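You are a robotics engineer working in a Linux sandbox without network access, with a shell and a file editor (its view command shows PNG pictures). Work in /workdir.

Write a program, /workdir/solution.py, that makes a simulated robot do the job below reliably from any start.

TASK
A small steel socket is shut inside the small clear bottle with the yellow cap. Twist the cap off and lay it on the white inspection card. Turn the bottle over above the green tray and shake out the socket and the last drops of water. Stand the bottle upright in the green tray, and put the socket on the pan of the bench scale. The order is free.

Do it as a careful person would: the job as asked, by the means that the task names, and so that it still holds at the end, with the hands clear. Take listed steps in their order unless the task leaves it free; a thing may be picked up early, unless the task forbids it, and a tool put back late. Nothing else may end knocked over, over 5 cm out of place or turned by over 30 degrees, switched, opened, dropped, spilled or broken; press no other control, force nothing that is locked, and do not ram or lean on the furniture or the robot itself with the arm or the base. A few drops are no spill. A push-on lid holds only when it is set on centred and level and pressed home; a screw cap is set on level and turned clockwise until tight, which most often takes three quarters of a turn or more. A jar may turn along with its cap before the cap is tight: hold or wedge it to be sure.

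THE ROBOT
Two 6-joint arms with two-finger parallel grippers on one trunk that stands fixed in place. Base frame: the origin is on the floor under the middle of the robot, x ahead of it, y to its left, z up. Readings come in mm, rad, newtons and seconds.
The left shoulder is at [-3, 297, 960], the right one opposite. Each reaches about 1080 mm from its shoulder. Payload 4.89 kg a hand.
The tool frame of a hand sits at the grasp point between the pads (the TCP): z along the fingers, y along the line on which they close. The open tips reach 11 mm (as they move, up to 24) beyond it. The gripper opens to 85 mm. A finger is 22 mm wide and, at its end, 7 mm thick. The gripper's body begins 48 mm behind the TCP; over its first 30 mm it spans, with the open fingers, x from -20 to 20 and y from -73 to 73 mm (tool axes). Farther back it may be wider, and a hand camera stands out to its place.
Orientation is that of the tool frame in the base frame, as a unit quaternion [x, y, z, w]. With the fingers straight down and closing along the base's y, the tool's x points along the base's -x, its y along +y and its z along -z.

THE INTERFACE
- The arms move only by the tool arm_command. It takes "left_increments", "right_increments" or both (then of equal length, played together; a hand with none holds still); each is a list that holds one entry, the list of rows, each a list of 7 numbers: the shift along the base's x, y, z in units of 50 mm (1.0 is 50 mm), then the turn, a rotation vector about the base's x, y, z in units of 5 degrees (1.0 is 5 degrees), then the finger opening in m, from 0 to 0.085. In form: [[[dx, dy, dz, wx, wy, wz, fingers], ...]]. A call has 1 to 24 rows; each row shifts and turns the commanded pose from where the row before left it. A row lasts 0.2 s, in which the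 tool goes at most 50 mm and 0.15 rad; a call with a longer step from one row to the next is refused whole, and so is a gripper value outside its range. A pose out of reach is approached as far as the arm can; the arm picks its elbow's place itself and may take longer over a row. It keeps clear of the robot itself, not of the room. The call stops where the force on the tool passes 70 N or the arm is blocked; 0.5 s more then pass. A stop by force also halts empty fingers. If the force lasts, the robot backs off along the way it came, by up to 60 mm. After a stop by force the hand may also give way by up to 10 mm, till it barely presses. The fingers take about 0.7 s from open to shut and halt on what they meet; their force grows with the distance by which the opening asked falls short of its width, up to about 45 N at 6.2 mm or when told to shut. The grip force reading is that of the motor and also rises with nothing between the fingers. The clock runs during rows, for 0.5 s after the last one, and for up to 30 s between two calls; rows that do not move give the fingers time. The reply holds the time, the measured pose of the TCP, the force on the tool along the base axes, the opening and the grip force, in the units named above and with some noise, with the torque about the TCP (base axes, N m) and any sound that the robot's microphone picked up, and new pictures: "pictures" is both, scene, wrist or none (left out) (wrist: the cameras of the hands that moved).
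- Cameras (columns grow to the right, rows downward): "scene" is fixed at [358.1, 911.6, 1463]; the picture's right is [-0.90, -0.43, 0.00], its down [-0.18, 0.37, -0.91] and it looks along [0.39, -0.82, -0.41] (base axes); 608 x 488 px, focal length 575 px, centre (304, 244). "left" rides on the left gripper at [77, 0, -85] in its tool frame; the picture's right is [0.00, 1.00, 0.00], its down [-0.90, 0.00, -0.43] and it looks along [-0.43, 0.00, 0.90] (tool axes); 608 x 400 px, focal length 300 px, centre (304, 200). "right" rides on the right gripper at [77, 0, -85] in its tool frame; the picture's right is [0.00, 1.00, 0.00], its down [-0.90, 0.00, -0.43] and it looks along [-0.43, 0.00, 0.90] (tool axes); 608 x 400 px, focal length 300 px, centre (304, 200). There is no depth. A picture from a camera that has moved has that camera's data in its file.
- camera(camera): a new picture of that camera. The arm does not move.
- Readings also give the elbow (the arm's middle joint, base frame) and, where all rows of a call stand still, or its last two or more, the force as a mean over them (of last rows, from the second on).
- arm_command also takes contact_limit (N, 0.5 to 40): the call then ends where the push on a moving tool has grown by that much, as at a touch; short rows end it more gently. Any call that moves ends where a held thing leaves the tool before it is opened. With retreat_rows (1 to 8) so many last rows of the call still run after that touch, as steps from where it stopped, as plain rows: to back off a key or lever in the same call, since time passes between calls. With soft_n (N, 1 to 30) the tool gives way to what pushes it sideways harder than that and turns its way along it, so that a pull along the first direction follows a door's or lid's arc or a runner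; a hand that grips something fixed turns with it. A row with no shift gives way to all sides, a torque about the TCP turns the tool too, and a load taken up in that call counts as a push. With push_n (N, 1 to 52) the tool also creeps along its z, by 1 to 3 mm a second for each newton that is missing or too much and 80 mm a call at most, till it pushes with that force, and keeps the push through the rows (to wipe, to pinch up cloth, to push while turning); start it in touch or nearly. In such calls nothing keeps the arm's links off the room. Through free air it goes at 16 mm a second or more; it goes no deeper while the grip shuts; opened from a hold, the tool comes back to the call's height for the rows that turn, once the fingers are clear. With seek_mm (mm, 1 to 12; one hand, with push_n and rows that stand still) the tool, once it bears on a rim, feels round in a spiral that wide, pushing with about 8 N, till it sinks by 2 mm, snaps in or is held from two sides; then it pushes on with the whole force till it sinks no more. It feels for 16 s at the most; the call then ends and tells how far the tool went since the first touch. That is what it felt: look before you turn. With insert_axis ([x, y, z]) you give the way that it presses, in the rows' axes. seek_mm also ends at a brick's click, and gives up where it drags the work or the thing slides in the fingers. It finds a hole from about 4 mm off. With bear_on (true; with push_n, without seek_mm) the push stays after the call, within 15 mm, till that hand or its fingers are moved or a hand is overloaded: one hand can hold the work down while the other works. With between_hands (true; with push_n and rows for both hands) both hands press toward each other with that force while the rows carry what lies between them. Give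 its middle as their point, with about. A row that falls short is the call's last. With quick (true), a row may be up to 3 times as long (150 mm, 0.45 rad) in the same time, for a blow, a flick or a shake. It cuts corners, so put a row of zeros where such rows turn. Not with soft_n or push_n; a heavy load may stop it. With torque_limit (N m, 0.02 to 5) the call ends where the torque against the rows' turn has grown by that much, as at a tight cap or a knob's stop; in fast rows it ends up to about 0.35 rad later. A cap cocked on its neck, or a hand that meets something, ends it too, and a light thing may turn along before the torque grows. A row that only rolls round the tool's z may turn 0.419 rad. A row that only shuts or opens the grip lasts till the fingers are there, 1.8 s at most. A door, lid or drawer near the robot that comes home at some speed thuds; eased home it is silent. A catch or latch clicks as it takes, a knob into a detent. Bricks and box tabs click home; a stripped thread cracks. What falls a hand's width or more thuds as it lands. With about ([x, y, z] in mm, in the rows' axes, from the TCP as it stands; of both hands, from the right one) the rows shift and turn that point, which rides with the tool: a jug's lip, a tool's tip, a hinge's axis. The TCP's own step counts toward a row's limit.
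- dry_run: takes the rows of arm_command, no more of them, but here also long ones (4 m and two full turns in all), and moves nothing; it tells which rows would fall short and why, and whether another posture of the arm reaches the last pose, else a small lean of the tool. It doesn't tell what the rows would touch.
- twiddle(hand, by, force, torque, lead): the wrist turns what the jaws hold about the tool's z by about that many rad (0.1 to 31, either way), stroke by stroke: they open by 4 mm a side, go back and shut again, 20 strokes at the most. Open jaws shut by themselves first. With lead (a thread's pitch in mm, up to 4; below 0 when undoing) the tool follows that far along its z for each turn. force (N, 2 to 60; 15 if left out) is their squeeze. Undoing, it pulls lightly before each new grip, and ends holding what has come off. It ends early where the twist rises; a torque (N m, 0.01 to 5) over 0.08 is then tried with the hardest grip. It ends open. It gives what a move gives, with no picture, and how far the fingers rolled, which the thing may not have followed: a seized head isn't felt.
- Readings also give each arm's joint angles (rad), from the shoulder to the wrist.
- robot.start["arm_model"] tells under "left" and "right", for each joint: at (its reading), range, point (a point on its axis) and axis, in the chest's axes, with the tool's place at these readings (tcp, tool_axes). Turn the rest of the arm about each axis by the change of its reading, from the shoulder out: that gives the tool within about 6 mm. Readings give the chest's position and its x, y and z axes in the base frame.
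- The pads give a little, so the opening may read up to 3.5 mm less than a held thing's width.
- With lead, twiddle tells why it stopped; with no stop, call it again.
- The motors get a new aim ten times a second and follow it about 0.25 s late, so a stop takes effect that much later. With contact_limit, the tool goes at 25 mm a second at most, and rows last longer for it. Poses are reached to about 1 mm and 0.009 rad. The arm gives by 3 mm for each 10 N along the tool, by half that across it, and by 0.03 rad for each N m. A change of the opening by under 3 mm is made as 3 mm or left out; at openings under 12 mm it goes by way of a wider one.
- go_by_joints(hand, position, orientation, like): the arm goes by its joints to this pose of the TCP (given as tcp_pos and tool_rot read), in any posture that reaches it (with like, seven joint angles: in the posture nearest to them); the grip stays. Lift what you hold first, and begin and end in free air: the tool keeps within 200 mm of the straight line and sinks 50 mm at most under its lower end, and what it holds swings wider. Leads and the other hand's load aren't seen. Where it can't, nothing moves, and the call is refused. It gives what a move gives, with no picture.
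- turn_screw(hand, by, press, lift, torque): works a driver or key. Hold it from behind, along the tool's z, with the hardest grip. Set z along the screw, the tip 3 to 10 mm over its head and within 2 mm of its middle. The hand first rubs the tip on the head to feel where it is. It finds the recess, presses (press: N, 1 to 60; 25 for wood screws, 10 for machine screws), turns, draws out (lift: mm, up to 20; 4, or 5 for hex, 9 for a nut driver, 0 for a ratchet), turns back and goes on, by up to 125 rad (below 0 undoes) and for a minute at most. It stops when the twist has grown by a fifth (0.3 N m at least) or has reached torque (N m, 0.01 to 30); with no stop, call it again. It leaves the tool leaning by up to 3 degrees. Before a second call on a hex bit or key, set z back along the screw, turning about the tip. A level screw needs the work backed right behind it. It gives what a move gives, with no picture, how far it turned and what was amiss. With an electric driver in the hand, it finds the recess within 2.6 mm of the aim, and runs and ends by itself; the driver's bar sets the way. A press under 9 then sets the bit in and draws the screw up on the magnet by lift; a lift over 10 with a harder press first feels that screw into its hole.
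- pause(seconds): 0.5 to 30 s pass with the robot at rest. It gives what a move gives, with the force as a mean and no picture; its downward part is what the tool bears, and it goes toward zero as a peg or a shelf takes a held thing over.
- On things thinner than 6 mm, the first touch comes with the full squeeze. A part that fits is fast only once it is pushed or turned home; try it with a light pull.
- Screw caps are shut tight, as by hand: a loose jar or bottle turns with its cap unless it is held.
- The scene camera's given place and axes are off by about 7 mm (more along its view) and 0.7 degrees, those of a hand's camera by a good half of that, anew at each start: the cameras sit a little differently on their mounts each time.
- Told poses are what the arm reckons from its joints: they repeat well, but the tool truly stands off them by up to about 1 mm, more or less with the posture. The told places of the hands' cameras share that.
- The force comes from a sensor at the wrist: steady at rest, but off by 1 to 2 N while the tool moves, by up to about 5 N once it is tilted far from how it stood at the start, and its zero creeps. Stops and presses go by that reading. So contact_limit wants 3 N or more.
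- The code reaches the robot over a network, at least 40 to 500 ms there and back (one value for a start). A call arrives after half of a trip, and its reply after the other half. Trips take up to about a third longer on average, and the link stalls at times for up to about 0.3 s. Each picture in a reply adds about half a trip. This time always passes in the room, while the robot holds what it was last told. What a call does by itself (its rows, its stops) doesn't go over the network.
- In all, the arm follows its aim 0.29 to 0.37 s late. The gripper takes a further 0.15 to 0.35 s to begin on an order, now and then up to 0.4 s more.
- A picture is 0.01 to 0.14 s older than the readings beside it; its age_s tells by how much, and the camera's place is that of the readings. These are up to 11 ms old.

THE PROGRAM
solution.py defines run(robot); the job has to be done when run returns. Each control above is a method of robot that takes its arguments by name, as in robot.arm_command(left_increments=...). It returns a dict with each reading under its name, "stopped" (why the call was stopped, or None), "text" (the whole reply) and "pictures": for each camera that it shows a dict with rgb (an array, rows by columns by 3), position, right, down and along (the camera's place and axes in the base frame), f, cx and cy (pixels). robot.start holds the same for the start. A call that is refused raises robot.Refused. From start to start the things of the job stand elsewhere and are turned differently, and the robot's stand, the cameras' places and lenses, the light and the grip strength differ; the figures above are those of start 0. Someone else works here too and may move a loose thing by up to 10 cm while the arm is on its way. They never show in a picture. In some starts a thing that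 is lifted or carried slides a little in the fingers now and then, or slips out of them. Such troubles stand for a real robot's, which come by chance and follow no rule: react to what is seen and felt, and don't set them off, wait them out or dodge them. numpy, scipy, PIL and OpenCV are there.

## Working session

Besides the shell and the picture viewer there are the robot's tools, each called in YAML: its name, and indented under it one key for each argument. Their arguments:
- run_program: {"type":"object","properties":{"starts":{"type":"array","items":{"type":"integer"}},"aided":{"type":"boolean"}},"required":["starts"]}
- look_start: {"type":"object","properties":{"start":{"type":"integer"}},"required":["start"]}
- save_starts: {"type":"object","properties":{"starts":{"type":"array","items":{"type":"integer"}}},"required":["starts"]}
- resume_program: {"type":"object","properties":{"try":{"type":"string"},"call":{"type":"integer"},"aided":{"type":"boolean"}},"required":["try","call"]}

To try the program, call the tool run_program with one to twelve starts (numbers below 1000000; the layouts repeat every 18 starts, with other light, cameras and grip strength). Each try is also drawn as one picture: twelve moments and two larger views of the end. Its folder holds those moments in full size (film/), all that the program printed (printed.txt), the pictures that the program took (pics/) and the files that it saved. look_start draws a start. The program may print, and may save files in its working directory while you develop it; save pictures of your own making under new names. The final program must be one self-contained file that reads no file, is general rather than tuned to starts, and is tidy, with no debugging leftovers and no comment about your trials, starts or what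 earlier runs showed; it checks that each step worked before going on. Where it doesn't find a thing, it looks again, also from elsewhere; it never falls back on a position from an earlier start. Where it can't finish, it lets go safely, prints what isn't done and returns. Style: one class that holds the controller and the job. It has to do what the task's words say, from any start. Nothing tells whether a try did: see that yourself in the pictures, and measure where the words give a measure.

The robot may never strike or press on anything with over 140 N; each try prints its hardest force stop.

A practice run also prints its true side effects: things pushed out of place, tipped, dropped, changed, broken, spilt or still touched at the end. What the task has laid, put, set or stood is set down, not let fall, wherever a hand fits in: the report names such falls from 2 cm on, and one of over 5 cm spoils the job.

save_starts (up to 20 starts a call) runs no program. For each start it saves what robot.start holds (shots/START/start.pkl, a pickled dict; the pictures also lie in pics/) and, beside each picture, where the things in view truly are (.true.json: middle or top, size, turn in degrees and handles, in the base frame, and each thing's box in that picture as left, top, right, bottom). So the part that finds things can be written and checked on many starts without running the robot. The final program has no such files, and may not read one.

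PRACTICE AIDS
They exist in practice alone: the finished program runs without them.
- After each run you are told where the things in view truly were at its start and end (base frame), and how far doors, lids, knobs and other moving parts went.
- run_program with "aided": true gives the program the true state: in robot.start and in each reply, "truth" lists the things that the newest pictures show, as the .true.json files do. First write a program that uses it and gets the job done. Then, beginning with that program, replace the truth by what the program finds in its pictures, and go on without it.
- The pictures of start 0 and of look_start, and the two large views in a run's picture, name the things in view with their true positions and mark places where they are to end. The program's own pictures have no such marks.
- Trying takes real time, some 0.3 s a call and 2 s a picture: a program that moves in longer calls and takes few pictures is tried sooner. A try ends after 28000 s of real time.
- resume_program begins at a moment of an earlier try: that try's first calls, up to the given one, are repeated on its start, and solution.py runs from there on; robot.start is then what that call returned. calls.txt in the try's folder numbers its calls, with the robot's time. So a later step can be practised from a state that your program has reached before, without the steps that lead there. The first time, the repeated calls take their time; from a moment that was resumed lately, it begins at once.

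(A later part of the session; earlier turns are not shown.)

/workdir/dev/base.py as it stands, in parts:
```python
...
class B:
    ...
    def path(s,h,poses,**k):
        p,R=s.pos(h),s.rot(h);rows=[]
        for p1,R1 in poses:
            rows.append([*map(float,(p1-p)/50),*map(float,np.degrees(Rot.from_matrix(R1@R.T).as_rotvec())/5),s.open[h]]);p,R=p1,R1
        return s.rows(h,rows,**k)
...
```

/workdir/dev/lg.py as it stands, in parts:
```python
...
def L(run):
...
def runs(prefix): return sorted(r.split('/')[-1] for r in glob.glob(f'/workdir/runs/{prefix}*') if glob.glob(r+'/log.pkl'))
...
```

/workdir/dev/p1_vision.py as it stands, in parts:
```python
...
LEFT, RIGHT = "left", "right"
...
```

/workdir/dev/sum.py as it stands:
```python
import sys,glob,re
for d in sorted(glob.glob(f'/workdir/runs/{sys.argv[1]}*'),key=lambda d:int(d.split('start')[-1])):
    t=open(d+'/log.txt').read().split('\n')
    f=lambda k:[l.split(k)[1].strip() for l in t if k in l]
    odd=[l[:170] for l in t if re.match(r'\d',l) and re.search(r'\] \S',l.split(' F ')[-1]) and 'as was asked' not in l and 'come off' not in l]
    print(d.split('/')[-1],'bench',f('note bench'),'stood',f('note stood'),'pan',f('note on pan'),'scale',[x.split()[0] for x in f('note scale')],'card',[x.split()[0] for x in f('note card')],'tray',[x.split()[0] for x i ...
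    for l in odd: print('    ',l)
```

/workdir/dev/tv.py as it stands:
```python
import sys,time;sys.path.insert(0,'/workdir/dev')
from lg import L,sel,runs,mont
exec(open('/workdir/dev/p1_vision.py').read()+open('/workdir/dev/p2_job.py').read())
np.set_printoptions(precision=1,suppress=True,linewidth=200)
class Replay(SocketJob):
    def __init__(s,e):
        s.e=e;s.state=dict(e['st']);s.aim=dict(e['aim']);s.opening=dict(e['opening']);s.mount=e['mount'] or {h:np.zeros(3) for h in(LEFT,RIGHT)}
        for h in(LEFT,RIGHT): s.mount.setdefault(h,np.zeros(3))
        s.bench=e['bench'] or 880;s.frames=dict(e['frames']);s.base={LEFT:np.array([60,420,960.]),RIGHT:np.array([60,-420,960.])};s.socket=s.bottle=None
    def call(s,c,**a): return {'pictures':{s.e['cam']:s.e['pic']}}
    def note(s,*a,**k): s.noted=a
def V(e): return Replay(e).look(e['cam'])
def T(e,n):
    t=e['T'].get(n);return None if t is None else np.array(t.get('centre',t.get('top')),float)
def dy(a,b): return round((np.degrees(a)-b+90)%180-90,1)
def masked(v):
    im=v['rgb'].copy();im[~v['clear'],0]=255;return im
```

run_program:
  starts: [7,8,10,12,13,14,15,16,17,18,19,20]
  aided: true

```text
start 7: the program ran to its end; ended at 214 s after 83 calls; force stops 0; side effects: bottle is still touched; picture: runs/012_start7/film.png
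truly, at the start (base frame, mm): water bottle middle [720.0, -370.0, 986.0], turned 0.0 degrees; card top [634.0, -145.0, 882.0], turned 58.0 degrees; green finished parts tray middle [774.0, 305.0, 896.0], turned -173.0 degrees; green finished parts tray inside top [774.0, 305.0, 884.0], turned -173.0 degrees; 10 mm socket middle [720.0, -370.0, 898.0], turned 0.0 degrees; bench scale pan top [738.0, 40.0, 898.0], turned -90.0 degrees; lid middle [720.0, -370.0, 1090.0], turned 0.0 degrees; bench scale tare button middle [634.0, -15.0, 899.0], slid to -0.0 (shut 0.0, open 2.0); bench scale middle [720.0, 40.0, 889.0], turned -90.0 degrees; inspection card middle [634.0, -145.0, 881.0], turned -28.0 degrees
truly, at the end (base frame, mm): water bottle middle [655.0, 362.0, 1003.0], turned 45.0 degrees; card top [634.0, -145.0, 882.0], turned 58.0 degrees; green finished parts tray middle [774.0, 305.0, 896.0], turned -173.0 degrees; green finished parts tray inside top [774.0, 305.0, 884.0], turned -173.0 degrees; 10 mm socket middle [821.0, 336.0, 892.0], turned 110.0 degrees; bench scale pan top [738.0, 40.0, 898.0], turned -90.0 degrees; turned blank middle [670.0, 560.0, 926.0], turned 0.0 degrees; blue blank tray middle [770.0, 620.0, 896.0], turned 0.0 degrees; turned blank middle [870.0, 560.0, 926.0], turned 0.0 degrees; turned blank middle [670.0, 675.0, 926.0], turned 0.0 degrees; bench scale middle [720.0, 40.0, 889.0], turned -90.0 degrees; bench scale tare button middle [634.0, -15.0, 899.0], slid to -0.0 (shut 0.0, open 2.0); lid middle [634.0, -145.0, 889.0], turned 180.0 degrees; inspection card middle [634.0, -145.0, 881.0], turned -28.0 degrees; turned blank middle [870.0, 675.0, 926.0], turned 0.0 degrees; rubber stamp middle [860.0, -180.0, 919.0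], turned -80.0 degrees
truly, parts that move: bench scale tare button slides from 0 (shut) to 2 (open) mm: -0 at the start, -0 to -0 on the way, -0 at the end; second socket switch turns from -7 (shut) to 7 (open) degrees: 7 at the start, 7 to 7 on the way, 7 at the end
Trying to stand the bottle in the tray: the bottle doesn't meet the tray
Trying to stand the bottle in the tray: the bottle doesn't meet the tray
Trying to stand the bottle in the tray: the bottle doesn't meet the tray
Trying to stand the bottle in the tray: the bottle doesn't meet the tray
Not done: stand the bottle in the tray; put the socket on the scale

start 8: the program ran to its end; ended at 99 s after 41 calls; force stops 0; side effects: bottle is still touched; picture: runs/012_start8/film.png
truly, at the start (base frame, mm): water bottle middle [720.0, -370.0, 986.0], turned 0.0 degrees; card top [707.0, -207.0, 882.0], turned 176.0 degrees; green finished parts tray middle [734.0, 327.0, 896.0], turned 175.0 degrees; green finished parts tray inside top [734.0, 327.0, 884.0], turned 175.0 degrees; 10 mm socket middle [720.0, -370.0, 898.0], turned 0.0 degrees; bench scale pan top [738.0, 40.0, 898.0], turned -90.0 degrees; lid middle [720.0, -370.0, 1090.0], turned 0.0 degrees; bench scale tare button middle [634.0, -15.0, 899.0], slid to -0.0 (shut 0.0, open 2.0)
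truly, at the end (base frame, mm): water bottle middle [693.0, 303.0, 1033.0], turned 45.0 degrees; card top [707.0, -207.0, 882.0], turned 176.0 degrees; green finished parts tray middle [734.0, 327.0, 896.0], turned 175.0 degrees; green finished parts tray inside top [734.0, 327.0, 884.0], turned 175.0 degrees; bench scale pan top [738.0, 40.0, 898.0], turned -90.0 degrees; lid middle [724.0, -246.0, 889.0], turned 160.0 degrees; inspection card middle [707.0, -207.0, 881.0], turned 90.0 degrees; rubber stamp middle [860.0, -180.0, 919.0], turned -80.0 degrees; bench scale tare button middle [634.0, -15.0, 899.0], slid to -0.0 (shut 0.0, open 2.0); turned blank middle [670.0, 560.0, 926.0], turned 0.0 degrees; ink pad middle [888.0, -55.0, 888.0], turned 0.0 degrees; bench scale middle [720.0, 40.0, 889.0], turned -90.0 degrees; marker pen middle [980.0, -200.0, 889.0], turned 20.0 degrees; turned blank middle [870.0, 560.0, 926.0], turned 0.0 degrees; blue blank tray middle [770.0, 620.0, 896.0], turned 0.0 degrees; turned blank middle [670.0, 675.0, 926.0], turned 0.0 degrees
truly, parts that move: bench scale tare button slides from 0 (shut) to 2 (open) mm: -0 at the start, -0 to -0 on the way, -0 at the end
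Trying to lay the cap on the card: the right hand lost what it held
Trying to lay the cap on the card: the cap isn't in hand
Trying to lay the cap on the card: the cap isn't in hand
Trying to lay the cap on the card: the cap isn't in hand
Not done: lay the cap on the card; shake the socket and the water out over the tray; stand the bottle in the tray; put the socket on the scale

start 10: the program ran to its end; ended at 278 s after 124 calls; force stops 0; side effects: none; picture: runs/012_start10/film.png
truly, at the start (base frame, mm): water bottle middle [720.0, -370.0, 986.0], turned 0.0 degrees; card top [665.0, -224.0, 882.0], turned -31.0 degrees; green finished parts tray middle [718.0, 269.0, 896.0], turned 0.0 degrees; green finished parts tray inside top [718.0, 269.0, 884.0], turned 0.0 degrees; 10 mm socket middle [720.0, -370.0, 898.0], turned 0.0 degrees; bench scale pan top [738.0, 40.0, 898.0], turned -90.0 degrees
truly, at the end (base frame, mm): water bottle middle [612.0, 205.0, 990.0], turned 46.0 degrees; card top [665.0, -224.0, 882.0], turned -31.0 degrees; green finished parts tray middle [718.0, 269.0, 896.0], turned 0.0 degrees; green finished parts tray inside top [718.0, 269.0, 884.0], turned 0.0 degrees; 10 mm socket middle [741.0, 41.0, 906.0], turned 180.0 degrees; bench scale pan top [738.0, 40.0, 898.0], turned -90.0 degrees; bench scale middle [720.0, 40.0, 889.0], turned -90.0 degrees; bench scale tare button middle [634.0, -15.0, 899.0], slid to -0.0 (shut 0.0, open 2.0); ink pad middle [888.0, -55.0, 888.0], turned 0.0 degrees; rubber stamp middle [860.0, -180.0, 919.0], turned -80.0 degrees; lid middle [664.0, -223.0, 889.0], turned 180.0 degrees; inspection card middle [1000.0, -20.0, 881.0], turned -97.0 degrees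; inspection card middle [665.0, -224.0, 881.0], turned -117.0 degrees; data sheet middle [1120.0, 140.0, 985.0], its own corners [[1084.0, 213.0, 888.0], [1085.0, 67.0, 888.0], [1156.0, 67.0, 1081.0], [1156.0, 213.0, 1081.0]], 38% lying open; marker pen middle [980.0, -200.0, 889.0], turned 20.0 degrees; data sheet stand middle [1120.0, 140.0, 971.0], turned -90.0 degrees
truly, parts that move: bench scale tare button slides from 0 (shut) to 2 (open) mm: -0 at the start, -0 to -0 on the way, -0 at the end
Trying to put the socket on the scale: the left hand lost what it held
The job is done.

start 12: the program ran to its end; ended at 275 s after 144 calls; force stops 0; side effects: none; picture: runs/012_start12/film.png
truly, at the start (base frame, mm): water bottle middle [720.0, -370.0, 986.0], turned 0.0 degrees; card top [743.0, -142.0, 882.0], turned -53.0 degrees; green finished parts tray middle [712.0, 317.0, 896.0], turned 13.0 degrees; green finished parts tray inside top [712.0, 317.0, 884.0], turned 13.0 degrees; 10 mm socket middle [720.0, -370.0, 898.0], turned 0.0 degrees; bench scale pan top [738.0, 40.0, 898.0], turned -90.0 degrees
truly, at the end (base frame, mm): water bottle middle [808.0, 404.0, 990.0], turned 49.0 degrees; card top [743.0, -142.0, 882.0], turned -53.0 degrees; green finished parts tray middle [712.0, 317.0, 896.0], turned 13.0 degrees; green finished parts tray inside top [712.0, 317.0, 884.0], turned 13.0 degrees; 10 mm socket middle [737.0, 40.0, 906.0], turned 90.0 degrees; bench scale pan top [738.0, 40.0, 898.0], turned -90.0 degrees; bench scale middle [720.0, 40.0, 889.0], turned -90.0 degrees; bench scale tare button middle [634.0, -15.0, 899.0], slid to -0.0 (shut 0.0, open 2.0); lid middle [743.0, -141.0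, 889.0], turned 180.0 degrees; ink pad middle [888.0, -55.0, 888.0], turned 0.0 degrees; inspection card middle [743.0, -142.0, 881.0], turned -139.0 degrees; rubber stamp middle [860.0, -180.0, 919.0], turned -80.0 degrees; inspection card middle [1000.0, -20.0, 881.0], turned -97.0 degrees; data sheet middle [1120.0, 140.0, 985.0], its own corners [[1084.0, 213.0, 888.0], [1085.0, 67.0, 888.0], [1156.0, 67.0, 1081.0], [1156.0, 213.0, 1081.0]], 38% lying open; marker pen middle [980.0, -200.0, 889.0], turned 20.0 degrees; data sheet stand middle [1120.0, 140.0, 971.0], turned -90.0 degrees
truly, parts that move: bench scale tare button slides from 0 (shut) to 2 (open) mm: -0 at the start, -0 to -0 on the way, -0 at the end
Trying to twist the cap off: the cap is no longer where it was
Trying to twist the cap off: the bottle isn't to be seen
Trying to twist the cap off: the cap is no longer where it was
The job is done.

start 13: the program ran to its end; ended at 180 s after 81 calls; force stops 1, the hardest at 82 N; side effects: bottle is still touched; picture: runs/012_start13/film.png
truly, at the start (base frame, mm): water bottle middle [720.0, -370.0, 986.0], turned 0.0 degrees; card top [722.0, -177.0, 882.0], turned 18.0 degrees; green finished parts tray middle [819.0, 320.0, 896.0], turned -2.0 degrees; green finished parts tray inside top [819.0, 320.0, 884.0], turned -2.0 degrees; 10 mm socket middle [720.0, -370.0, 898.0], turned 0.0 degrees; bench scale pan top [738.0, 40.0, 898.0], turned -90.0 degrees; bench scale tare button middle [634.0, -15.0, 899.0], slid to -0.0 (shut 0.0, open 2.0); bench scale middle [720.0, 40.0, 889.0], turned -90.0 degrees
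truly, at the end (base frame, mm): water bottle middle [924.0, 299.0, 987.0], turned 49.0 degrees; card top [722.0, -177.0, 882.0], turned 18.0 degrees; green finished parts tray middle [843.0, 364.0, 896.0], turned 0.0 degrees; green finished parts tray inside top [843.0, 364.0, 884.0], turned 0.0 degrees; bench scale pan top [738.0, 40.0, 898.0], turned -90.0 degrees; data sheet middle [1120.0, 140.0, 985.0], its own corners [[1084.0, 213.0, 888.0], [1085.0, 67.0, 888.0], [1156.0, 67.0, 1081.0], [1156.0, 213.0, 1081.0]], 38% lying open; data sheet stand middle [1120.0, 140.0, 971.0], turned -90.0 degrees; torch middle [1080.0, 500.0, 902.0], turned 80.0 degrees; turned blank middle [870.0, 560.0, 926.0], turned 0.0 degrees; bench scale tare button middle [634.0, -15.0, 899.0], slid to -0.0 (shut 0.0, open 2.0); inspection card middle [1000.0, -20.0, 881.0], turned -97.0 degrees; bench scale middle [720.0, 40.0, 889.0], turned -90.0 degrees; blue blank tray middle [770.0, 620.0, 896.0], turned 0.0 degrees; lid middle [722.0, -177.0, 889.0], turned 180.0 degrees; turned blank middle [870.0, 675.0, 926.0], turned 0.0 degrees; turned blank middle [670.0, 560.0, 926.0], turned 0.0 degrees
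truly, parts that move: bench scale tare button slides from 0 (shut) to 2 (open) mm: -0 at the start, -0 to -0 on the way, -0 at the end
Trying to stand the bottle in the tray: the left hand stopped: it fell short of its aim
Trying to stand the bottle in the tray: the left hand stopped: it fell short of its aim
Trying to stand the bottle in the tray: the left hand stopped: stopped in row 2 (left hand): the force on the tool passed its limit at 82 N (the readings are from after the stop); the commanded pose is now the measured one
Trying to stand the bottle in the tray: the left hand stopped: it fell short of its aim
Not done: stand the bottle in the tray; put the socket on the scale

start 14: the program ran to its end; ended at 211 s after 83 calls; force stops 0; side effects: bottle is still touched; picture: runs/012_start14/film.png
truly, at the start (base frame, mm): water bottle middle [720.0, -320.0, 986.0], turned 0.0 degrees; card top [691.0, -99.0, 882.0], turned 71.0 degrees; green finished parts tray middle [807.0, 348.0, 896.0], turned -178.0 degrees; green finished parts tray inside top [807.0, 348.0, 884.0], turned -178.0 degrees; 10 mm socket middle [720.0, -320.0, 898.0], turned 0.0 degrees; bench scale pan top [738.0, 90.0, 898.0], turned -90.0 degrees; bench scale tare button middle [634.0, 35.0, 899.0], slid to -0.0 (shut 0.0, open 2.0); bench scale middle [720.0, 90.0, 889.0], turned -90.0 degrees
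truly, at the end (base frame, mm): water bottle middle [917.0, 296.0, 1001.0], turned 45.0 degrees; card top [691.0, -99.0, 882.0], turned 71.0 degrees; green finished parts tray middle [807.0, 348.0, 896.0], turned -178.0 degrees; green finished parts tray inside top [807.0, 348.0, 884.0], turned -178.0 degrees; 10 mm socket middle [803.0, 432.0, 892.0], turned -123.0 degrees; bench scale pan top [738.0, 90.0, 898.0], turned -90.0 degrees; data sheet stand middle [1120.0, 190.0, 971.0], turned -90.0 degrees; data sheet middle [1120.0, 190.0, 985.0], its own corners [[1084.0, 263.0, 888.0], [1085.0, 117.0, 888.0], [1156.0, 117.0, 1081.0], [1156.0, 263.0, 1081.0]], 38% lying open; inspection card middle [1000.0, 30.0, 881.0], turned -97.0 degrees; bench scale middle [720.0, 90.0, 889.0], turned -90.0 degrees; torch middle [1080.0, 550.0, 902.0], turned 80.0 degrees; second socket switch middle [1186.0, 335.0, 1147.0], turned to 7.0 degrees (shut -7.0, open 7.0); turned blank middle [870.0, 610.0, 926.0], turned 0.0 degrees; ink pad middle [888.0, -5.0, 888.0], turned 0.0 degrees; bench scale tare button middle [634.0, 35.0, 899.0], slid to -0.0 (shut 0.0, open 2.0); inspection card middle [691.0, -99.0, 881.0], turned -15.0 degrees
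truly, parts that move: bench scale tare button slides from 0 (shut) to 2 (open) mm: -0 at the start, -0 to -0 on the way, -0 at the end; second socket switch turns from -7 (shut) to 7 (open) degrees: 7 at the start, 7 to 7 on the way, 7 at the end
Trying to stand the bottle in the tray: the bottle doesn't meet the tray
Trying to stand the bottle in the tray: the bottle doesn't meet the tray
Trying to stand the bottle in the tray: the bottle doesn't meet the tray
Trying to stand the bottle in the tray: the bottle doesn't meet the tray
Not done: stand the bottle in the tray; put the socket on the scale

start 15: the program ran to its end; ended at 224 s after 107 calls; force stops 0; side effects: none; picture: runs/012_start15/film.png
truly, at the start (base frame, mm): water bottle middle [720.0, -320.0, 986.0], turned 0.0 degrees; card top [710.0, -197.0, 882.0], turned 75.0 degrees; green finished parts tray middle [738.0, 368.0, 896.0], turned 1.0 degrees; green finished parts tray inside top [738.0, 368.0, 884.0], turned 1.0 degrees; 10 mm socket middle [720.0, -320.0, 898.0], turned 0.0 degrees; bench scale pan top [738.0, 90.0, 898.0], turned -90.0 degrees; lid middle [720.0, -320.0, 1090.0], turned 0.0 degrees
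truly, at the end (base frame, mm): water bottle middle [852.0, 442.0, 990.0], turned 48.0 degrees; card top [710.0, -197.0, 882.0], turned 75.0 degrees; green finished parts tray middle [738.0, 368.0, 896.0], turned 1.0 degrees; green finished parts tray inside top [738.0, 368.0, 884.0], turned 1.0 degrees; 10 mm socket middle [736.0, 89.0, 906.0], turned 90.0 degrees; bench scale pan top [738.0, 90.0, 898.0], turned -90.0 degrees; bench scale middle [720.0, 90.0, 889.0], turned -90.0 degrees; bench scale tare button middle [634.0, 35.0, 899.0], slid to -0.0 (shut 0.0, open 2.0); ink pad middle [888.0, -5.0, 888.0], turned 0.0 degrees; rubber stamp middle [860.0, -130.0, 919.0], turned -80.0 degrees; inspection card middle [1000.0, 30.0, 881.0], turned -97.0 degrees; lid middle [709.0, -198.0, 889.0], turned 180.0 degrees; inspection card middle [710.0, -197.0, 881.0], turned -11.0 degrees; data sheet middle [1120.0, 190.0, 985.0], its own corners [[1084.0, 263.0, 888.0], [1085.0, 117.0, 888.0], [1156.0, 117.0, 1081.0], [1156.0, 263.0, 1081.0]], 38% lying open; marker pen middle [980.0, -150.0, 889.0], turned 20.0 degrees; data sheet stand middle [1120.0, 190.0, 971.0], turned -90.0 degrees
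truly, parts that move: bench scale tare button slides from 0 (shut) to 2 (open) mm: -0 at the start, -0 to -0 on the way, -0 at the end
The job is done.

start 16: the program ran to its end; ended at 253 s after 107 calls; force stops 0; side effects: none; picture: runs/012_start16/film.png
truly, at the start (base frame, mm): water bottle middle [770.0, -370.0, 986.0], turned 0.0 degrees; card top [776.0, -255.0, 882.0], turned -81.0 degrees; green finished parts tray middle [820.0, 320.0, 896.0], turned 0.0 degrees; green finished parts tray inside top [820.0, 320.0, 884.0], turned 0.0 degrees; 10 mm socket middle [770.0, -370.0, 898.0], turned 0.0 degrees; bench scale pan top [788.0, 40.0, 898.0], turned -90.0 degrees; lid middle [770.0, -370.0, 1090.0], turned 0.0 degrees
truly, at the end (base frame, mm): water bottle middle [936.0, 260.0, 990.0], turned 48.0 degrees; card top [776.0, -255.0, 882.0], turned -81.0 degrees; green finished parts tray middle [820.0, 320.0, 896.0], turned 0.0 degrees; green finished parts tray inside top [820.0, 320.0, 884.0], turned 0.0 degrees; 10 mm socket middle [788.0, 39.0, 906.0], turned 90.0 degrees; bench scale pan top [788.0, 40.0, 898.0], turned -90.0 degrees; bench scale middle [770.0, 40.0, 889.0], turned -90.0 degrees; bench scale tare button middle [684.0, -15.0, 899.0], slid to -0.0 (shut 0.0, open 2.0); ink pad middle [938.0, -55.0, 888.0], turned 0.0 degrees; rubber stamp middle [910.0, -180.0, 919.0], turned -80.0 degrees; lid middle [777.0, -254.0, 889.0], turned -180.0 degrees; inspection card middle [1050.0, -20.0, 881.0], turned -97.0 degrees; inspection card middle [776.0, -255.0, 881.0], turned -167.0 degrees
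truly, parts that move: bench scale tare button slides from 0 (shut) to 2 (open) mm: -0 at the start, -0 to -0 on the way, -0 at the end; socket switch turns from -7 (shut) to 7 (open) degrees: -7 at the start, -7 to -7 on the way, -7 at the end; second socket switch turns from -7 (shut) to 7 (open) degrees: 7 at the start, 7 to 7 on the way, 7 at the end
The job is done.

start 17: the program ran to its end; ended at 225 s after 105 calls; force stops 0; side effects: none; picture: runs/012_start17/film.png
truly, at the start (base frame, mm): water bottle middle [720.0, -370.0, 986.0], turned 0.0 degrees; card top [597.0, -224.0, 882.0], turned 3.0 degrees; green finished parts tray middle [818.0, 309.0, 896.0], turned -172.0 degrees; green finished parts tray inside top [818.0, 309.0, 884.0], turned -172.0 degrees; 10 mm socket middle [720.0, -370.0, 898.0], turned 0.0 degrees; bench scale pan top [738.0, 40.0, 898.0], turned -90.0 degrees; lid middle [720.0, -370.0, 1090.0], turned 0.0 degrees; inspection card middle [597.0, -224.0, 881.0], turned -83.0 degrees; bench scale tare button middle [634.0, -15.0, 899.0], slid to -0.0 (shut 0.0, open 2.0); bench scale middle [720.0, 40.0, 889.0], turned -90.0 degrees
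truly, at the end (base frame, mm): water bottle middle [930.0, 261.0, 990.0], turned 42.0 degrees; card top [597.0, -224.0, 882.0], turned 3.0 degrees; green finished parts tray middle [818.0, 309.0, 896.0], turned -172.0 degrees; green finished parts tray inside top [818.0, 309.0, 884.0], turned -172.0 degrees; 10 mm socket middle [736.0, 37.0, 906.0], turned -90.0 degrees; bench scale pan top [738.0, 40.0, 898.0], turned -90.0 degrees; bench scale middle [720.0, 40.0, 889.0], turned -90.0 degrees; bench scale tare button middle [634.0, -15.0, 899.0], slid to -0.0 (shut 0.0, open 2.0); ink pad middle [888.0, -55.0, 888.0], turned 0.0 degrees; rubber stamp middle [860.0, -180.0, 919.0], turned -80.0 degrees; inspection card middle [1000.0, -20.0, 881.0], turned -97.0 degrees; lid middle [598.0, -224.0, 889.0], turned 180.0 degrees; inspection card middle [597.0, -224.0, 881.0], turned -83.0 degrees; data sheet middle [1120.0, 140.0, 985.0], its own corners [[1084.0, 213.0, 888.0], [1085.0, 67.0, 888.0], [1156.0, 67.0, 1081.0], [1156.0, 213.0, 1081.0]], 38% lying open; marker pen middle [980.0, -200.0, 889.0], turned 20.0 degrees
truly, parts that move: bench scale tare button slides from 0 (shut) to 2 (open) mm: -0 at the start, -0 to -0 on the way, -0 at the end; socket switch turns from -7 (shut) to 7 (open) degrees: -7 at the start, -7 to -7 on the way, -7 at the end; second socket switch turns from -7 (shut) to 7 (open) degrees: 7 at the start, 7 to 7 on the way, 7 at the end
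The job is done.

start 18: the program ran to its end; ended at 215 s after 90 calls; force stops 0; side effects: none; picture: runs/012_start18/film.png
truly, at the start (base frame, mm): water bottle middle [720.0, -370.0, 986.0], turned 0.0 degrees; card top [748.0, -140.0, 882.0], turned -83.0 degrees; green finished parts tray middle [770.0, 320.0, 896.0], turned 0.0 degrees; green finished parts tray inside top [770.0, 320.0, 884.0], turned 0.0 degrees; 10 mm socket middle [720.0, -370.0, 898.0], turned 0.0 degrees; bench scale pan top [738.0, 40.0, 898.0], turned -90.0 degrees
truly, at the end (base frame, mm): water bottle middle [664.0, 393.0, 990.0], turned 49.0 degrees; card top [748.0, -140.0, 882.0], turned -83.0 degrees; green finished parts tray middle [770.0, 320.0, 896.0], turned 0.0 degrees; green finished parts tray inside top [770.0, 320.0, 884.0], turned 0.0 degrees; 10 mm socket middle [783.0, 421.0, 892.0], turned 177.0 degrees; bench scale pan top [738.0, 40.0, 898.0], turned -90.0 degrees; turned blank middle [670.0, 560.0, 926.0], turned 0.0 degrees; bench scale middle [720.0, 40.0, 889.0], turned -90.0 degrees; turned blank middle [870.0, 560.0, 926.0], turned 0.0 degrees; blue blank tray middle [770.0, 620.0, 896.0], turned 0.0 degrees; bench scale tare button middle [634.0, -15.0, 899.0], slid to -0.0 (shut 0.0, open 2.0)
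truly, parts that move: bench scale tare button slides from 0 (shut) to 2 (open) mm: -0 at the start, -0 to -0 on the way, -0 at the end; socket switch turns from -7 (shut) to 7 (open) degrees: -7 at the start, -7 to -7 on the way, -7 at the end; second socket switch turns from -7 (shut) to 7 (open) degrees: 7 at the start, 7 to 7 on the way, 7 at the end
Trying to put the socket on the scale: the socket isn't to be seen in the tray
Trying to put the socket on the scale: the socket isn't to be seen in the tray
Trying to put the socket on the scale: the socket isn't to be seen in the tray
Trying to put the socket on the scale: the socket isn't to be seen in the tray
Not done: put the socket on the scale

start 19: the program ran to its end; ended at 279 s after 107 calls; force stops 0; side effects: none; picture: runs/012_start19/film.png
truly, at the start (base frame, mm): water bottle middle [720.0, -370.0, 986.0], turned 0.0 degrees; card top [737.0, -244.0, 882.0], turned -55.0 degrees; green finished parts tray middle [798.0, 296.0, 896.0], turned 168.0 degrees; green finished parts tray inside top [798.0, 296.0, 884.0], turned 168.0 degrees; 10 mm socket middle [720.0, -370.0, 898.0], turned 0.0 degrees; bench scale pan top [738.0, 40.0, 898.0], turned -90.0 degrees; bench scale tare button middle [634.0, -15.0, 899.0], slid to -0.0 (shut 0.0, open 2.0); bench scale middle [720.0, 40.0, 889.0], turned -90.0 degrees
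truly, at the end (base frame, mm): water bottle middle [921.0, 333.0, 990.0], turned 49.0 degrees; card top [737.0, -244.0, 882.0], turned -55.0 degrees; green finished parts tray middle [798.0, 296.0, 896.0], turned 168.0 degrees; green finished parts tray inside top [798.0, 296.0, 884.0], turned 168.0 degrees; 10 mm socket middle [738.0, 41.0, 906.0], turned 91.0 degrees; bench scale pan top [738.0, 40.0, 898.0], turned -90.0 degrees; bench scale middle [720.0, 40.0, 889.0], turned -90.0 degrees; bench scale tare button middle [634.0, -15.0, 899.0], slid to -0.0 (shut 0.0, open 2.0); ink pad middle [888.0, -55.0, 888.0], turned 0.0 degrees; rubber stamp middle [860.0, -180.0, 919.0], turned -80.0 degrees; inspection card middle [1000.0, -20.0, 881.0], turned -97.0 degrees; lid middle [737.0, -244.0, 889.0], turned 180.0 degrees; inspection card middle [737.0, -244.0, 881.0], turned -141.0 degrees; data sheet middle [1120.0, 140.0, 985.0], its own corners [[1084.0, 213.0, 888.0], [1085.0, 67.0, 888.0], [1156.0, 67.0, 1081.0], [1156.0, 213.0, 1081.0]], 38% lying open; marker pen middle [980.0, -200.0, 889.0], turned 20.0 degrees; data sheet stand middle [1120.0, 140.0, 971.0], turned -90.0 degrees
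truly, parts that move: bench scale tare button slides from 0 (shut) to 2 (open) mm: -0 at the start, -0 to -0 on the way, -0 at the end; socket switch turns from -7 (shut) to 7 (open) degrees: -7 at the start, -7 to -7 on the way, -7 at the end; second socket switch turns from -7 (shut) to 7 (open) degrees: 7 at the start, 7 to 7 on the way, 7 at the end
The job is done.

start 20: the program ran to its end; ended at 235 s after 111 calls; force stops 0; side effects: none; picture: runs/012_start20/film.png
truly, at the start (base frame, mm): water bottle middle [720.0, -370.0, 986.0], turned 0.0 degrees; card top [714.0, -225.0, 882.0], turned -114.0 degrees; green finished parts tray middle [770.0, 320.0, 896.0], turned 0.0 degrees; green finished parts tray inside top [770.0, 320.0, 884.0], turned 0.0 degrees; 10 mm socket middle [720.0, -370.0, 898.0], turned 0.0 degrees; bench scale pan top [738.0, 40.0, 898.0], turned -90.0 degrees
truly, at the end (base frame, mm): water bottle middle [886.0, 397.0, 990.0], turned 49.0 degrees; card top [714.0, -225.0, 882.0], turned -114.0 degrees; green finished parts tray middle [770.0, 320.0, 896.0], turned 0.0 degrees; green finished parts tray inside top [770.0, 320.0, 884.0], turned 0.0 degrees; 10 mm socket middle [729.0, 41.0, 912.0], turned 87.0 degrees; bench scale pan top [738.0, 40.0, 898.0], turned -90.0 degrees; bench scale middle [720.0, 40.0, 889.0], turned -90.0 degrees; bench scale tare button middle [634.0, -15.0, 899.0], slid to -0.0 (shut 0.0, open 2.0); ink pad middle [888.0, -55.0, 888.0], turned 0.0 degrees; rubber stamp middle [860.0, -180.0, 919.0], turned -80.0 degrees; lid middle [715.0, -225.0, 889.0], turned -180.0 degrees; inspection card middle [714.0, -225.0, 881.0], turned 160.0 degrees; inspection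 card middle [1000.0, -20.0, 881.0], turned -97.0 degrees; data sheet middle [1120.0, 140.0, 985.0], its own corners [[1084.0, 213.0, 888.0], [1085.0, 67.0, 888.0], [1156.0, 67.0, 1081.0], [1156.0, 213.0, 1081.0]], 38% lying open; marker pen middle [980.0, -200.0, 889.0], turned 20.0 degrees
truly, parts that move: bench scale tare button slides from 0 (shut) to 2 (open) mm: -0 at the start, -0 to -0 on the way, -0 at the end; second socket switch turns from -7 (shut) to 7 (open) degrees: 7 at the start, 7 to 7 on the way, 7 at the end
The job is done.
```

```bash
cd /workdir; python3 dev/sum.py 012 | cut -c1-260; for s in 7 14; do echo == $s; grep -A12 -m1 'stand_bottle' runs/012_start$s/log.txt | cut -c1-150; done
```

```text
012_start7 bench ['880.5'] stood [] pan [] scale ['1.0'] card ['0.92', '1.0', '0.85', '1.0'] tray ['1.0', '0.9', '0.96']
012_start8 bench ['880.7'] stood [] pan [] scale [] card ['1.0'] tray ['1.0']
     36 94.5 hover/settle_over right [ 705.8 -206.4 1083.4] w 0.0 F [0.8, -0.2, -0.3] stopped in row 6 (right hand): the held thing left the tool; the commanded pose is now th
012_start10 bench ['880.6'] stood ['[  1.1  -1.6 105. ]'] pan ['[-0.4  0.6 29.1]'] scale ['1.0', '0.85'] card ['1.0', '1.0', '0.89', '1.0'] tray ['1.0', '0.88', '0.86', '0.84', '0.84']
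     94 224.6 weigh_socket/_run_code left [731.5 192.4 953.4] w 0.0 F [-0.1, 0.2, -0.3] stopped in row 8 (left hand): the held thing left the tool; the commanded pose is now t
012_start12 bench ['880.5', '880.3', '880.5'] stood ['[ -0.1   0.8 104.7]'] pan ['[-0.   0.9 25.8]'] scale ['0.88', '0.88'] card ['1.0', '1.0', '0.85', '1.0'] tray ['1.0', '0.92', '0.96', '0.96']
012_start13 bench ['880.4'] stood [] pan [] scale ['1.0'] card ['1.0', '1.0', '0.9', '1.0'] tray ['1.0', '0.87', '0.84']
     76 175.1 stand_bottle/_run_code left [ 951.5  305.3 1027. ] w 56.0 F [0.1, 0.9, 6.3] stopped in row 2 (left hand): the force on the tool passed its limit at 82 N (the rea
012_start14 bench ['880.9'] stood [] pan [] scale ['1.0'] card ['1.0', '1.0', '0.83', '1.0'] tray ['0.96', '0.9', '0.95']
012_start15 bench ['880.4'] stood ['[  0.    0.2 104.6]'] pan ['[ 0.  -0.4 25.5]'] scale ['0.99', '0.86'] card ['1.0', '0.99', '0.81', '1.0'] tray ['0.99', '0.92', '0.96', '0.88']
012_start16 bench ['880.5'] stood ['[ -0.6  -1.6 105.5]'] pan ['[ 0.6 -0.8 26.4]'] scale ['1.0', '0.85'] card ['1.0', '1.0', '0.83', '1.0'] tray ['1.0', '0.88', '0.89', '0.89']
012_start17 bench ['880.4'] stood ['[ -1.3   0.4 111.3]'] pan ['[-0.7 -1.1 26.5]'] scale ['1.0', '0.85'] card ['0.78', '1.0', '0.9', '1.0'] tray ['1.0', '0.88', '0.95', '0.88']
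012_start18 bench ['879.9'] stood ['[ -1.1   1.  105.2]'] pan [] scale ['1.0'] card ['1.0', '1.0', '0.83', '1.0'] tray ['1.0', '0.9', '0.86', '0.87', '0.91', '0.91', '0.91']
012_start19 bench ['879.6'] stood ['[ -0.2  -0.5 105.3]'] pan ['[ 1.6  0.8 26.2]'] scale ['0.93', '0.85'] card ['1.0', '1.0', '0.86', '1.0'] tray ['1.0', '0.86', '0.83', '0.9']
012_start20 bench ['880.9'] stood ['[ -1.3  -0.  104. ]'] pan ['[-2.3  1.  25.7]'] scale ['1.0', '0.85'] card ['1.0', '1.0', '0.85', '1.0'] tray ['1.0', '0.9', '0.86', '0.88']
== 7
67 166.4 stand_bottle/_run_code left [ 663.8  362.2 1029.9] w 57.6 F [0.2, -2.6, 3.3]  
68 167.6 stand_bottle/_run_code left [ 663.9  362.4 1012.4] w 57.6 F [-0.1, -2.6, 3.3]  
69 173.2 feel_down/stand_bottle left [664.3 362.5 983.4] w 57.6 F [-0.2, -2.3, 3.6]  
70 177.2 feel_down/stand_bottle left [664.5 362.4 964.3] w 57.6 F [-0.4, -2.7, 3.3]  
71 178.6 stand_bottle/_run_code left [ 663.8  362.3 1029.2] w 57.6 F [-0.4, -2.3, 3.0]  
72 179.8 stand_bottle/_run_code left [ 663.7  362.4 1011.3] w 57.6 F [0.0, -3.1, 3.6]  
73 185.4 feel_down/stand_bottle left [664.  362.4 982.5] w 57.6 F [-0.1, -2.4, 3.5]  
74 189.4 feel_down/stand_bottle left [664.1 362.4 963.4] w 57.6 F [-0.1, -2.4, 3.2]  
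75 190.8 stand_bottle/_run_code left [ 664.   362.7 1028.4] w 57.6 F [0.0, -2.6, 3.1]  
76 191.9 stand_bottle/_run_code left [ 663.7  362.4 1010.4] w 57.6 F [0.0, -2.5, 3.1]  
77 197.5 feel_down/stand_bottle left [663.9 362.5 981.9] w 57.6 F [-0.1, -2.6, 3.5]  
78 201.5 feel_down/stand_bottle left [664.2 362.7 962.3] w 57.6 F [-0.3, -2.7, 3.4]  
79 202.9 stand_bottle/_run_code left [ 664.1  362.8 1027.7] w 57.6 F [-0.1, -2.7, 3.1]  
== 14
67 163.8 stand_bottle/_run_code left [ 928.3  296.  1031.5] w 57.1 F [-2.7, 2.0, -3.2]  
68 165.0 stand_bottle/_run_code left [ 928.3  296.2 1013.8] w 57.1 F [-2.8, 1.3, -2.6]  
69 170.6 feel_down/stand_bottle left [928.5 296.1 984.7] w 57.1 F [-2.7, 1.6, -2.6]  
70 174.5 feel_down/stand_bottle left [928.6 296.1 965.3] w 57.1 F [-2.6, 1.6, -2.5]  
71 175.9 stand_bottle/_run_code left [ 928.7  296.2 1030.8] w 57.1 F [-2.7, 1.2, -3.5]  
72 177.1 stand_bottle/_run_code left [ 928.6  296.1 1013. ] w 57.1 F [-2.6, 1.5, -2.9]  
73 182.7 feel_down/stand_bottle left [928.6 296.4 983.8] w 57.1 F [-2.4, 1.2, -3.0]  
74 186.6 feel_down/stand_bottle left [928.7 296.3 964.6] w 57.1 F [-2.6, 1.5, -2.7]  
75 188.0 stand_bottle/_run_code left [ 928.7  296.5 1029.3] w 57.1 F [-2.3, 1.4, -3.9]  
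76 189.1 stand_bottle/_run_code left [ 928.6  296.4 1012. ] w 57.1 F [-2.7, 1.3, -3.1]  
77 194.7 feel_down/stand_bottle left [928.7 296.5 983.2] w 57.1 F [-2.6, 1.5, -2.8]  
78 198.7 feel_down/stand_bottle left [928.7 296.3 964.3] w 57.1 F [-2.5, 1.5, -3.0]  
79 200.1 stand_bottle/_run_code left [ 928.6  296.4 1028.8] w 57.1 F [-2.6, 1.6, -3.7]  
```

```bash
cd /workdir; echo == 13; grep -A60 -m1 'shake_out' runs/012_start13/log.txt | cut -c1-130 | grep -v 'note shaken' | head -48; echo == 8; tail -12 runs/012_start8/log.txt | cut -c1-220; echo == 12;  head -50 runs/012_start12/log.txt | cut -c1-100 | grep -E 'truth (water|lid)|note'
```

```text
== 13
52 127.7 shake_out/empty_bottle left [ 771.3  288.9 1030.1] w 58.9 F [1.0, -0.4, 1.2]  
53 133.3 shake_out/empty_bottle left [ 771.7  192.  1006.9] w 58.9 F [1.0, -0.7, 0.9]  
54 136.9 shake_out/empty_bottle left [ 771.1  273.5 1027.9] w 58.9 F [1.5, -0.7, 2.0]  
55 139.2 shake_out/empty_bottle left [ 771.4  273.3 1028.7] w 58.9 F [1.2, -0.5, 1.6]  
56 141.6 shake_out/empty_bottle left [ 771.5  273.4 1028.1] w 58.3 F [1.0, -0.6, 1.7]  
      [15] truth water bottle [ 777.  273. 1026.] yaw -47.0 tilt 172
      [15] truth 10 mm socket [738. 407. 892.] yaw 49.0 tilt 90
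58 145.1 shake_out/empty_bottle left [ 771.   273.2 1026.9] w 58.0 F [1.1, -0.6, 1.6]  
59 148.3 shake_out/empty_bottle left [ 770.8  273.5 1028. ] w 58.0 F [1.2, -0.4, 1.7]  
      [16] truth water bottle [ 771.  273. 1022.] yaw -45.0 tilt 172
61 151.1 shake_out/empty_bottle left [ 771.5  273.8 1028.8] w 58.0 F [1.1, -0.5, 1.7]  
62 153.4 shake_out/empty_bottle left [ 771.5  273.6 1027.9] w 58.0 F [1.2, -0.8, 1.7]  
      [17] truth water bottle [ 763.  274. 1018.] yaw -45.0 tilt 172
64 160.1 shake_out/empty_bottle left [ 772.   276.4 1034.1] w 55.1 F [1.5, 0.6, 11.0]  
65 161.0 shake_out/empty_bottle left [ 772.   287.3 1035.8] w 55.1 F [1.1, -4.1, 12.3]  
66 163.4 empty_bottle/_run_code left [ 928.   380.  1030.3] w 56.0 F [1.0, -0.7, 3.3]  
67 164.4 watch_tray/empty_bottle right [ 619.4  -61.4 1250.1] w 84.7 F [0.1, 2.0, -0.2]  
      [18] truth water bottle [903. 373. 989.] yaw 49.0 tilt 28
      [18] truth green finished parts tray [842. 370. 896.] yaw 0.0 tilt 0
      [18] truth 10 mm socket [758. 453. 892.] yaw 51.0 tilt 90
   note tray 0.84 [839.3 370.  912.4] -0.01
   note socket [753.5 455.2 892.9] 2.16 28.23 16.79
69 167.4 stand_bottle/_run_code left [ 948.7  303.3 1030.7] w 56.0 F [0.8, 1.1, 2.8]  
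70 168.5 stand_bottle/_run_code left [ 950.7  303.9 1029.4] w 56.0 F [4.0, 3.8, 32.8]  
71 169.7 stand_bottle/_run_code left [ 950.7  303.9 1029.4] w 56.0 F [3.8, 3.8, 32.1]  
72 170.7 stand_bottle/_run_code left [ 949.3  304.4 1029.8] w 56.0 F [5.3, 2.3, 32.8]  
73 171.8 stand_bottle/_run_code left [ 951.   306.7 1028. ] w 55.7 F [9.6, 5.7, 60.1]  
74 173.0 stand_bottle/_run_code left [ 951.1  307.2 1027.5] w 55.7 F [9.2, 6.4, 59.9]  
75 174.0 stand_bottle/_run_code left [ 949.9  304.8 1028.3] w 55.7 F [11.0, 7.9, 58.6]  
76 175.1 stand_bottle/_run_code left [ 951.5  305.3 1027. ] w 56.0 F [0.1, 0.9, 6.3] stopped in row 2 (left hand): the force on th
77 176.3 stand_bottle/_run_code left [ 951.3  305.5 1027.8] w 55.7 F [-0.1, -0.8, 6.7]  ['stops so far: 1, the hardest at 82 N']
78 177.2 stand_bottle/_run_code left [ 949.2  304.8 1028.8] w 56.0 F [2.2, 0.9, 4.7]  ['stops so far: 1, the hardest at 82 N']
79 178.4 stand_bottle/_run_code left [ 950.1  306.2 1027.2] w 56.0 F [4.5, 3.6, 33.3]  ['stops so far: 1, the hardest at 82 N']
80 179.6 stand_bottle/_run_code left [ 950.1  306.3 1027.1] w 55.7 F [4.4, 3.6, 33.3]  ['stops so far: 1, the hardest at 82 N']
      [19] truth water bottle [924. 299. 987.] yaw 49.0 tilt 31
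      [19] truth green finished parts tray [843. 364. 896.] yaw 0.0 tilt 0
      [19] truth 10 mm socket [759. 447. 892.] yaw 51.0 tilt 90
   note final
== 8
33 85.5 carry_to_tray/lay_cap left [ 695.   229.1 1034.5] w 58.4 F [0.0, -0.2, -2.8]  
34 86.8 carry_to_tray/lay_cap left [ 691.7  303.5 1035.2] w 58.4 F [-0.5, -0.4, -2.1]  
      [9] truth water bottle [ 693.  304. 1033.] yaw 45.0 tilt 1
      [9] truth lid [ 723. -370. 1170.] yaw 180.0 tilt 1
   note card 1.0 [ 706.2 -205.4  882.7] -1.57
36 94.5 hover/settle_over right [ 705.8 -206.4 1083.4] w 0.0 F [0.8, -0.2, -0.3] stopped in row 6 (right hand): the held thing left the tool; the commanded pose is now the measured one ['heard: thud']
37 95.6 hover/settle_over right [ 705.8 -206.4 1083.4] w 0.0 F [0.6, -0.4, -0.3]  
38 96.5 carry_to_tray/lay_cap left [ 691.8  303.2 1035. ] w 58.4 F [-0.2, -0.6, -2.2]  
39 97.4 carry_to_tray/lay_cap left [ 691.8  303.2 1035. ] w 58.4 F [-0.2, -0.3, -2.4]  
40 98.4 carry_to_tray/lay_cap left [ 691.8  303.2 1035. ] w 58.4 F [-0.2, -0.4, -2.3]  
      [10] truth lid [ 724. -246.  889.] yaw 160.0 tilt 0
   note final
== 12
      [0] truth water bottle [ 720. -370.  986.] yaw 0.0 tilt 0
      [4] truth lid [ 720. -370. 1090.] yaw 0.0 tilt 0
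   note cap [ 717.2 -369.6 1100.6]
   note cap [ 717.9 -370.1 1098.7]
   note bench 880.5
   note cap [ 719.3 -369.6 1096.8]
   note cap [ 718.7 -369.6 1097.9]
   note bench 880.3
   note cap [ 718.1 -370.1 1099.4]
   note cap [ 718.3 -370.  1098.1]
   note bench 880.5
```

```bash
cd /workdir; python3 - <<'E'
import sys;sys.path.insert(0,'/workdir/dev')
from tv import *
for r in ['011_start4','011_start6']+runs('012'):
    out=[]
    for i,e in enumerate(L(r)):
        if e['opening'][LEFT]==0 and e['aim'][LEFT][1][2,2]>-.5 and T(e,'water bottle') is not None:
            p,R=e['aim'][LEFT];d=(T(e,'water bottle')-p)@R
            s=f"{e['tag'][:5]}:{d[0]:.0f},{d[2]:.0f}/{e['T']['water bottle']['tilt']}/w{e['st']['left_grip_width']}"
            if not out or out[-1][5:]!=s[5:]: out.append(s)
    print(r,' '.join(out))
E
```

```text
011_start4 lay_c:3,4/0/w59.2 shake:1,4/172/w59.2 watch:4,3/0/w59.2
011_start6 lay_c:3,4/0/w58.4 settl:2,3/0/w58.4 settl:2,4/0/w58.4 lay_c:3,4/0/w58.4 watch:2,4/0/w58.4 shake:-2,-2/171/w58.1 shake:-3,-2/171/w58.1 shake:3,-9/172/w58.1 watch:4,-8/1/w58.1
012_start10 lay_c:1,5/0/w59.3 shake:1,4/172/w59.3 shake:1,3/172/w58.3 shake:1,4/172/w58.3 watch:1,4/0/w58.3
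012_start12 lay_c:1,4/1/w58.9 shake:2,4/172/w58.9 watch:2,4/0/w58.9
012_start13 lay_c:2,6/0/w58.9 shake:1,6/172/w58.3 shake:5,-0/172/w58.0 shake:9,-8/172/w58.0 watch:-40,-25/28/w56.0 final:-40,-26/31/w55.7
012_start14 lay_c:1,3/0/w58.3 shake:3,-2/172/w58.0 shake:37,-12/170/w57.1 shake:37,-13/170/w57.1 watch:41,-13/7/w57.1 final:36,-13/7/w57.1
012_start15 lay_c:4,5/0/w58.9 settl:3,5/0/w58.9 lay_c:3,5/0/w58.4 shake:2,5/172/w58.4 watch:3,5/0/w58.4
012_start16 lay_c:1,2/1/w58.8 shake:-2,2/172/w58.8 shake:-1,2/172/w58.8 watch:2,3/0/w58.8
012_start17 lay_c:-1,-2/1/w58.0 settl:-1,-1/1/w58.0 lay_c:-1,-2/1/w58.0 watch:-1,-1/1/w58.0 shake:-8,-5/171/w58.0 shake:-6,-8/171/w58.0 shake:-5,-10/171/w58.0 watch:-0,-10/3/w58.0
012_start18 lay_c:2,2/0/w58.8 settl:2,3/0/w58.8 shake:-0,3/172/w58.8 shake:-0,3/173/w58.8 watch:3,3/1/w58.8
012_start19 lay_c:2,4/0/w59.1 shake:0,4/172/w59.1 watch:2,4/1/w59.1
012_start20 lay_c:1,5/0/w59.2 shake:2,4/172/w59.2 watch:1,4/0/w59.2
012_start7 lay_c:2,3/0/w58.8 shake:0,2/172/w58.8 shake:1,3/172/w58.8 shake:0,2/172/w58.8 watch:42,-8/4/w57.6 final:38,-9/5/w57.6
012_start8 lay_c:-1,2/1/w58.4
```

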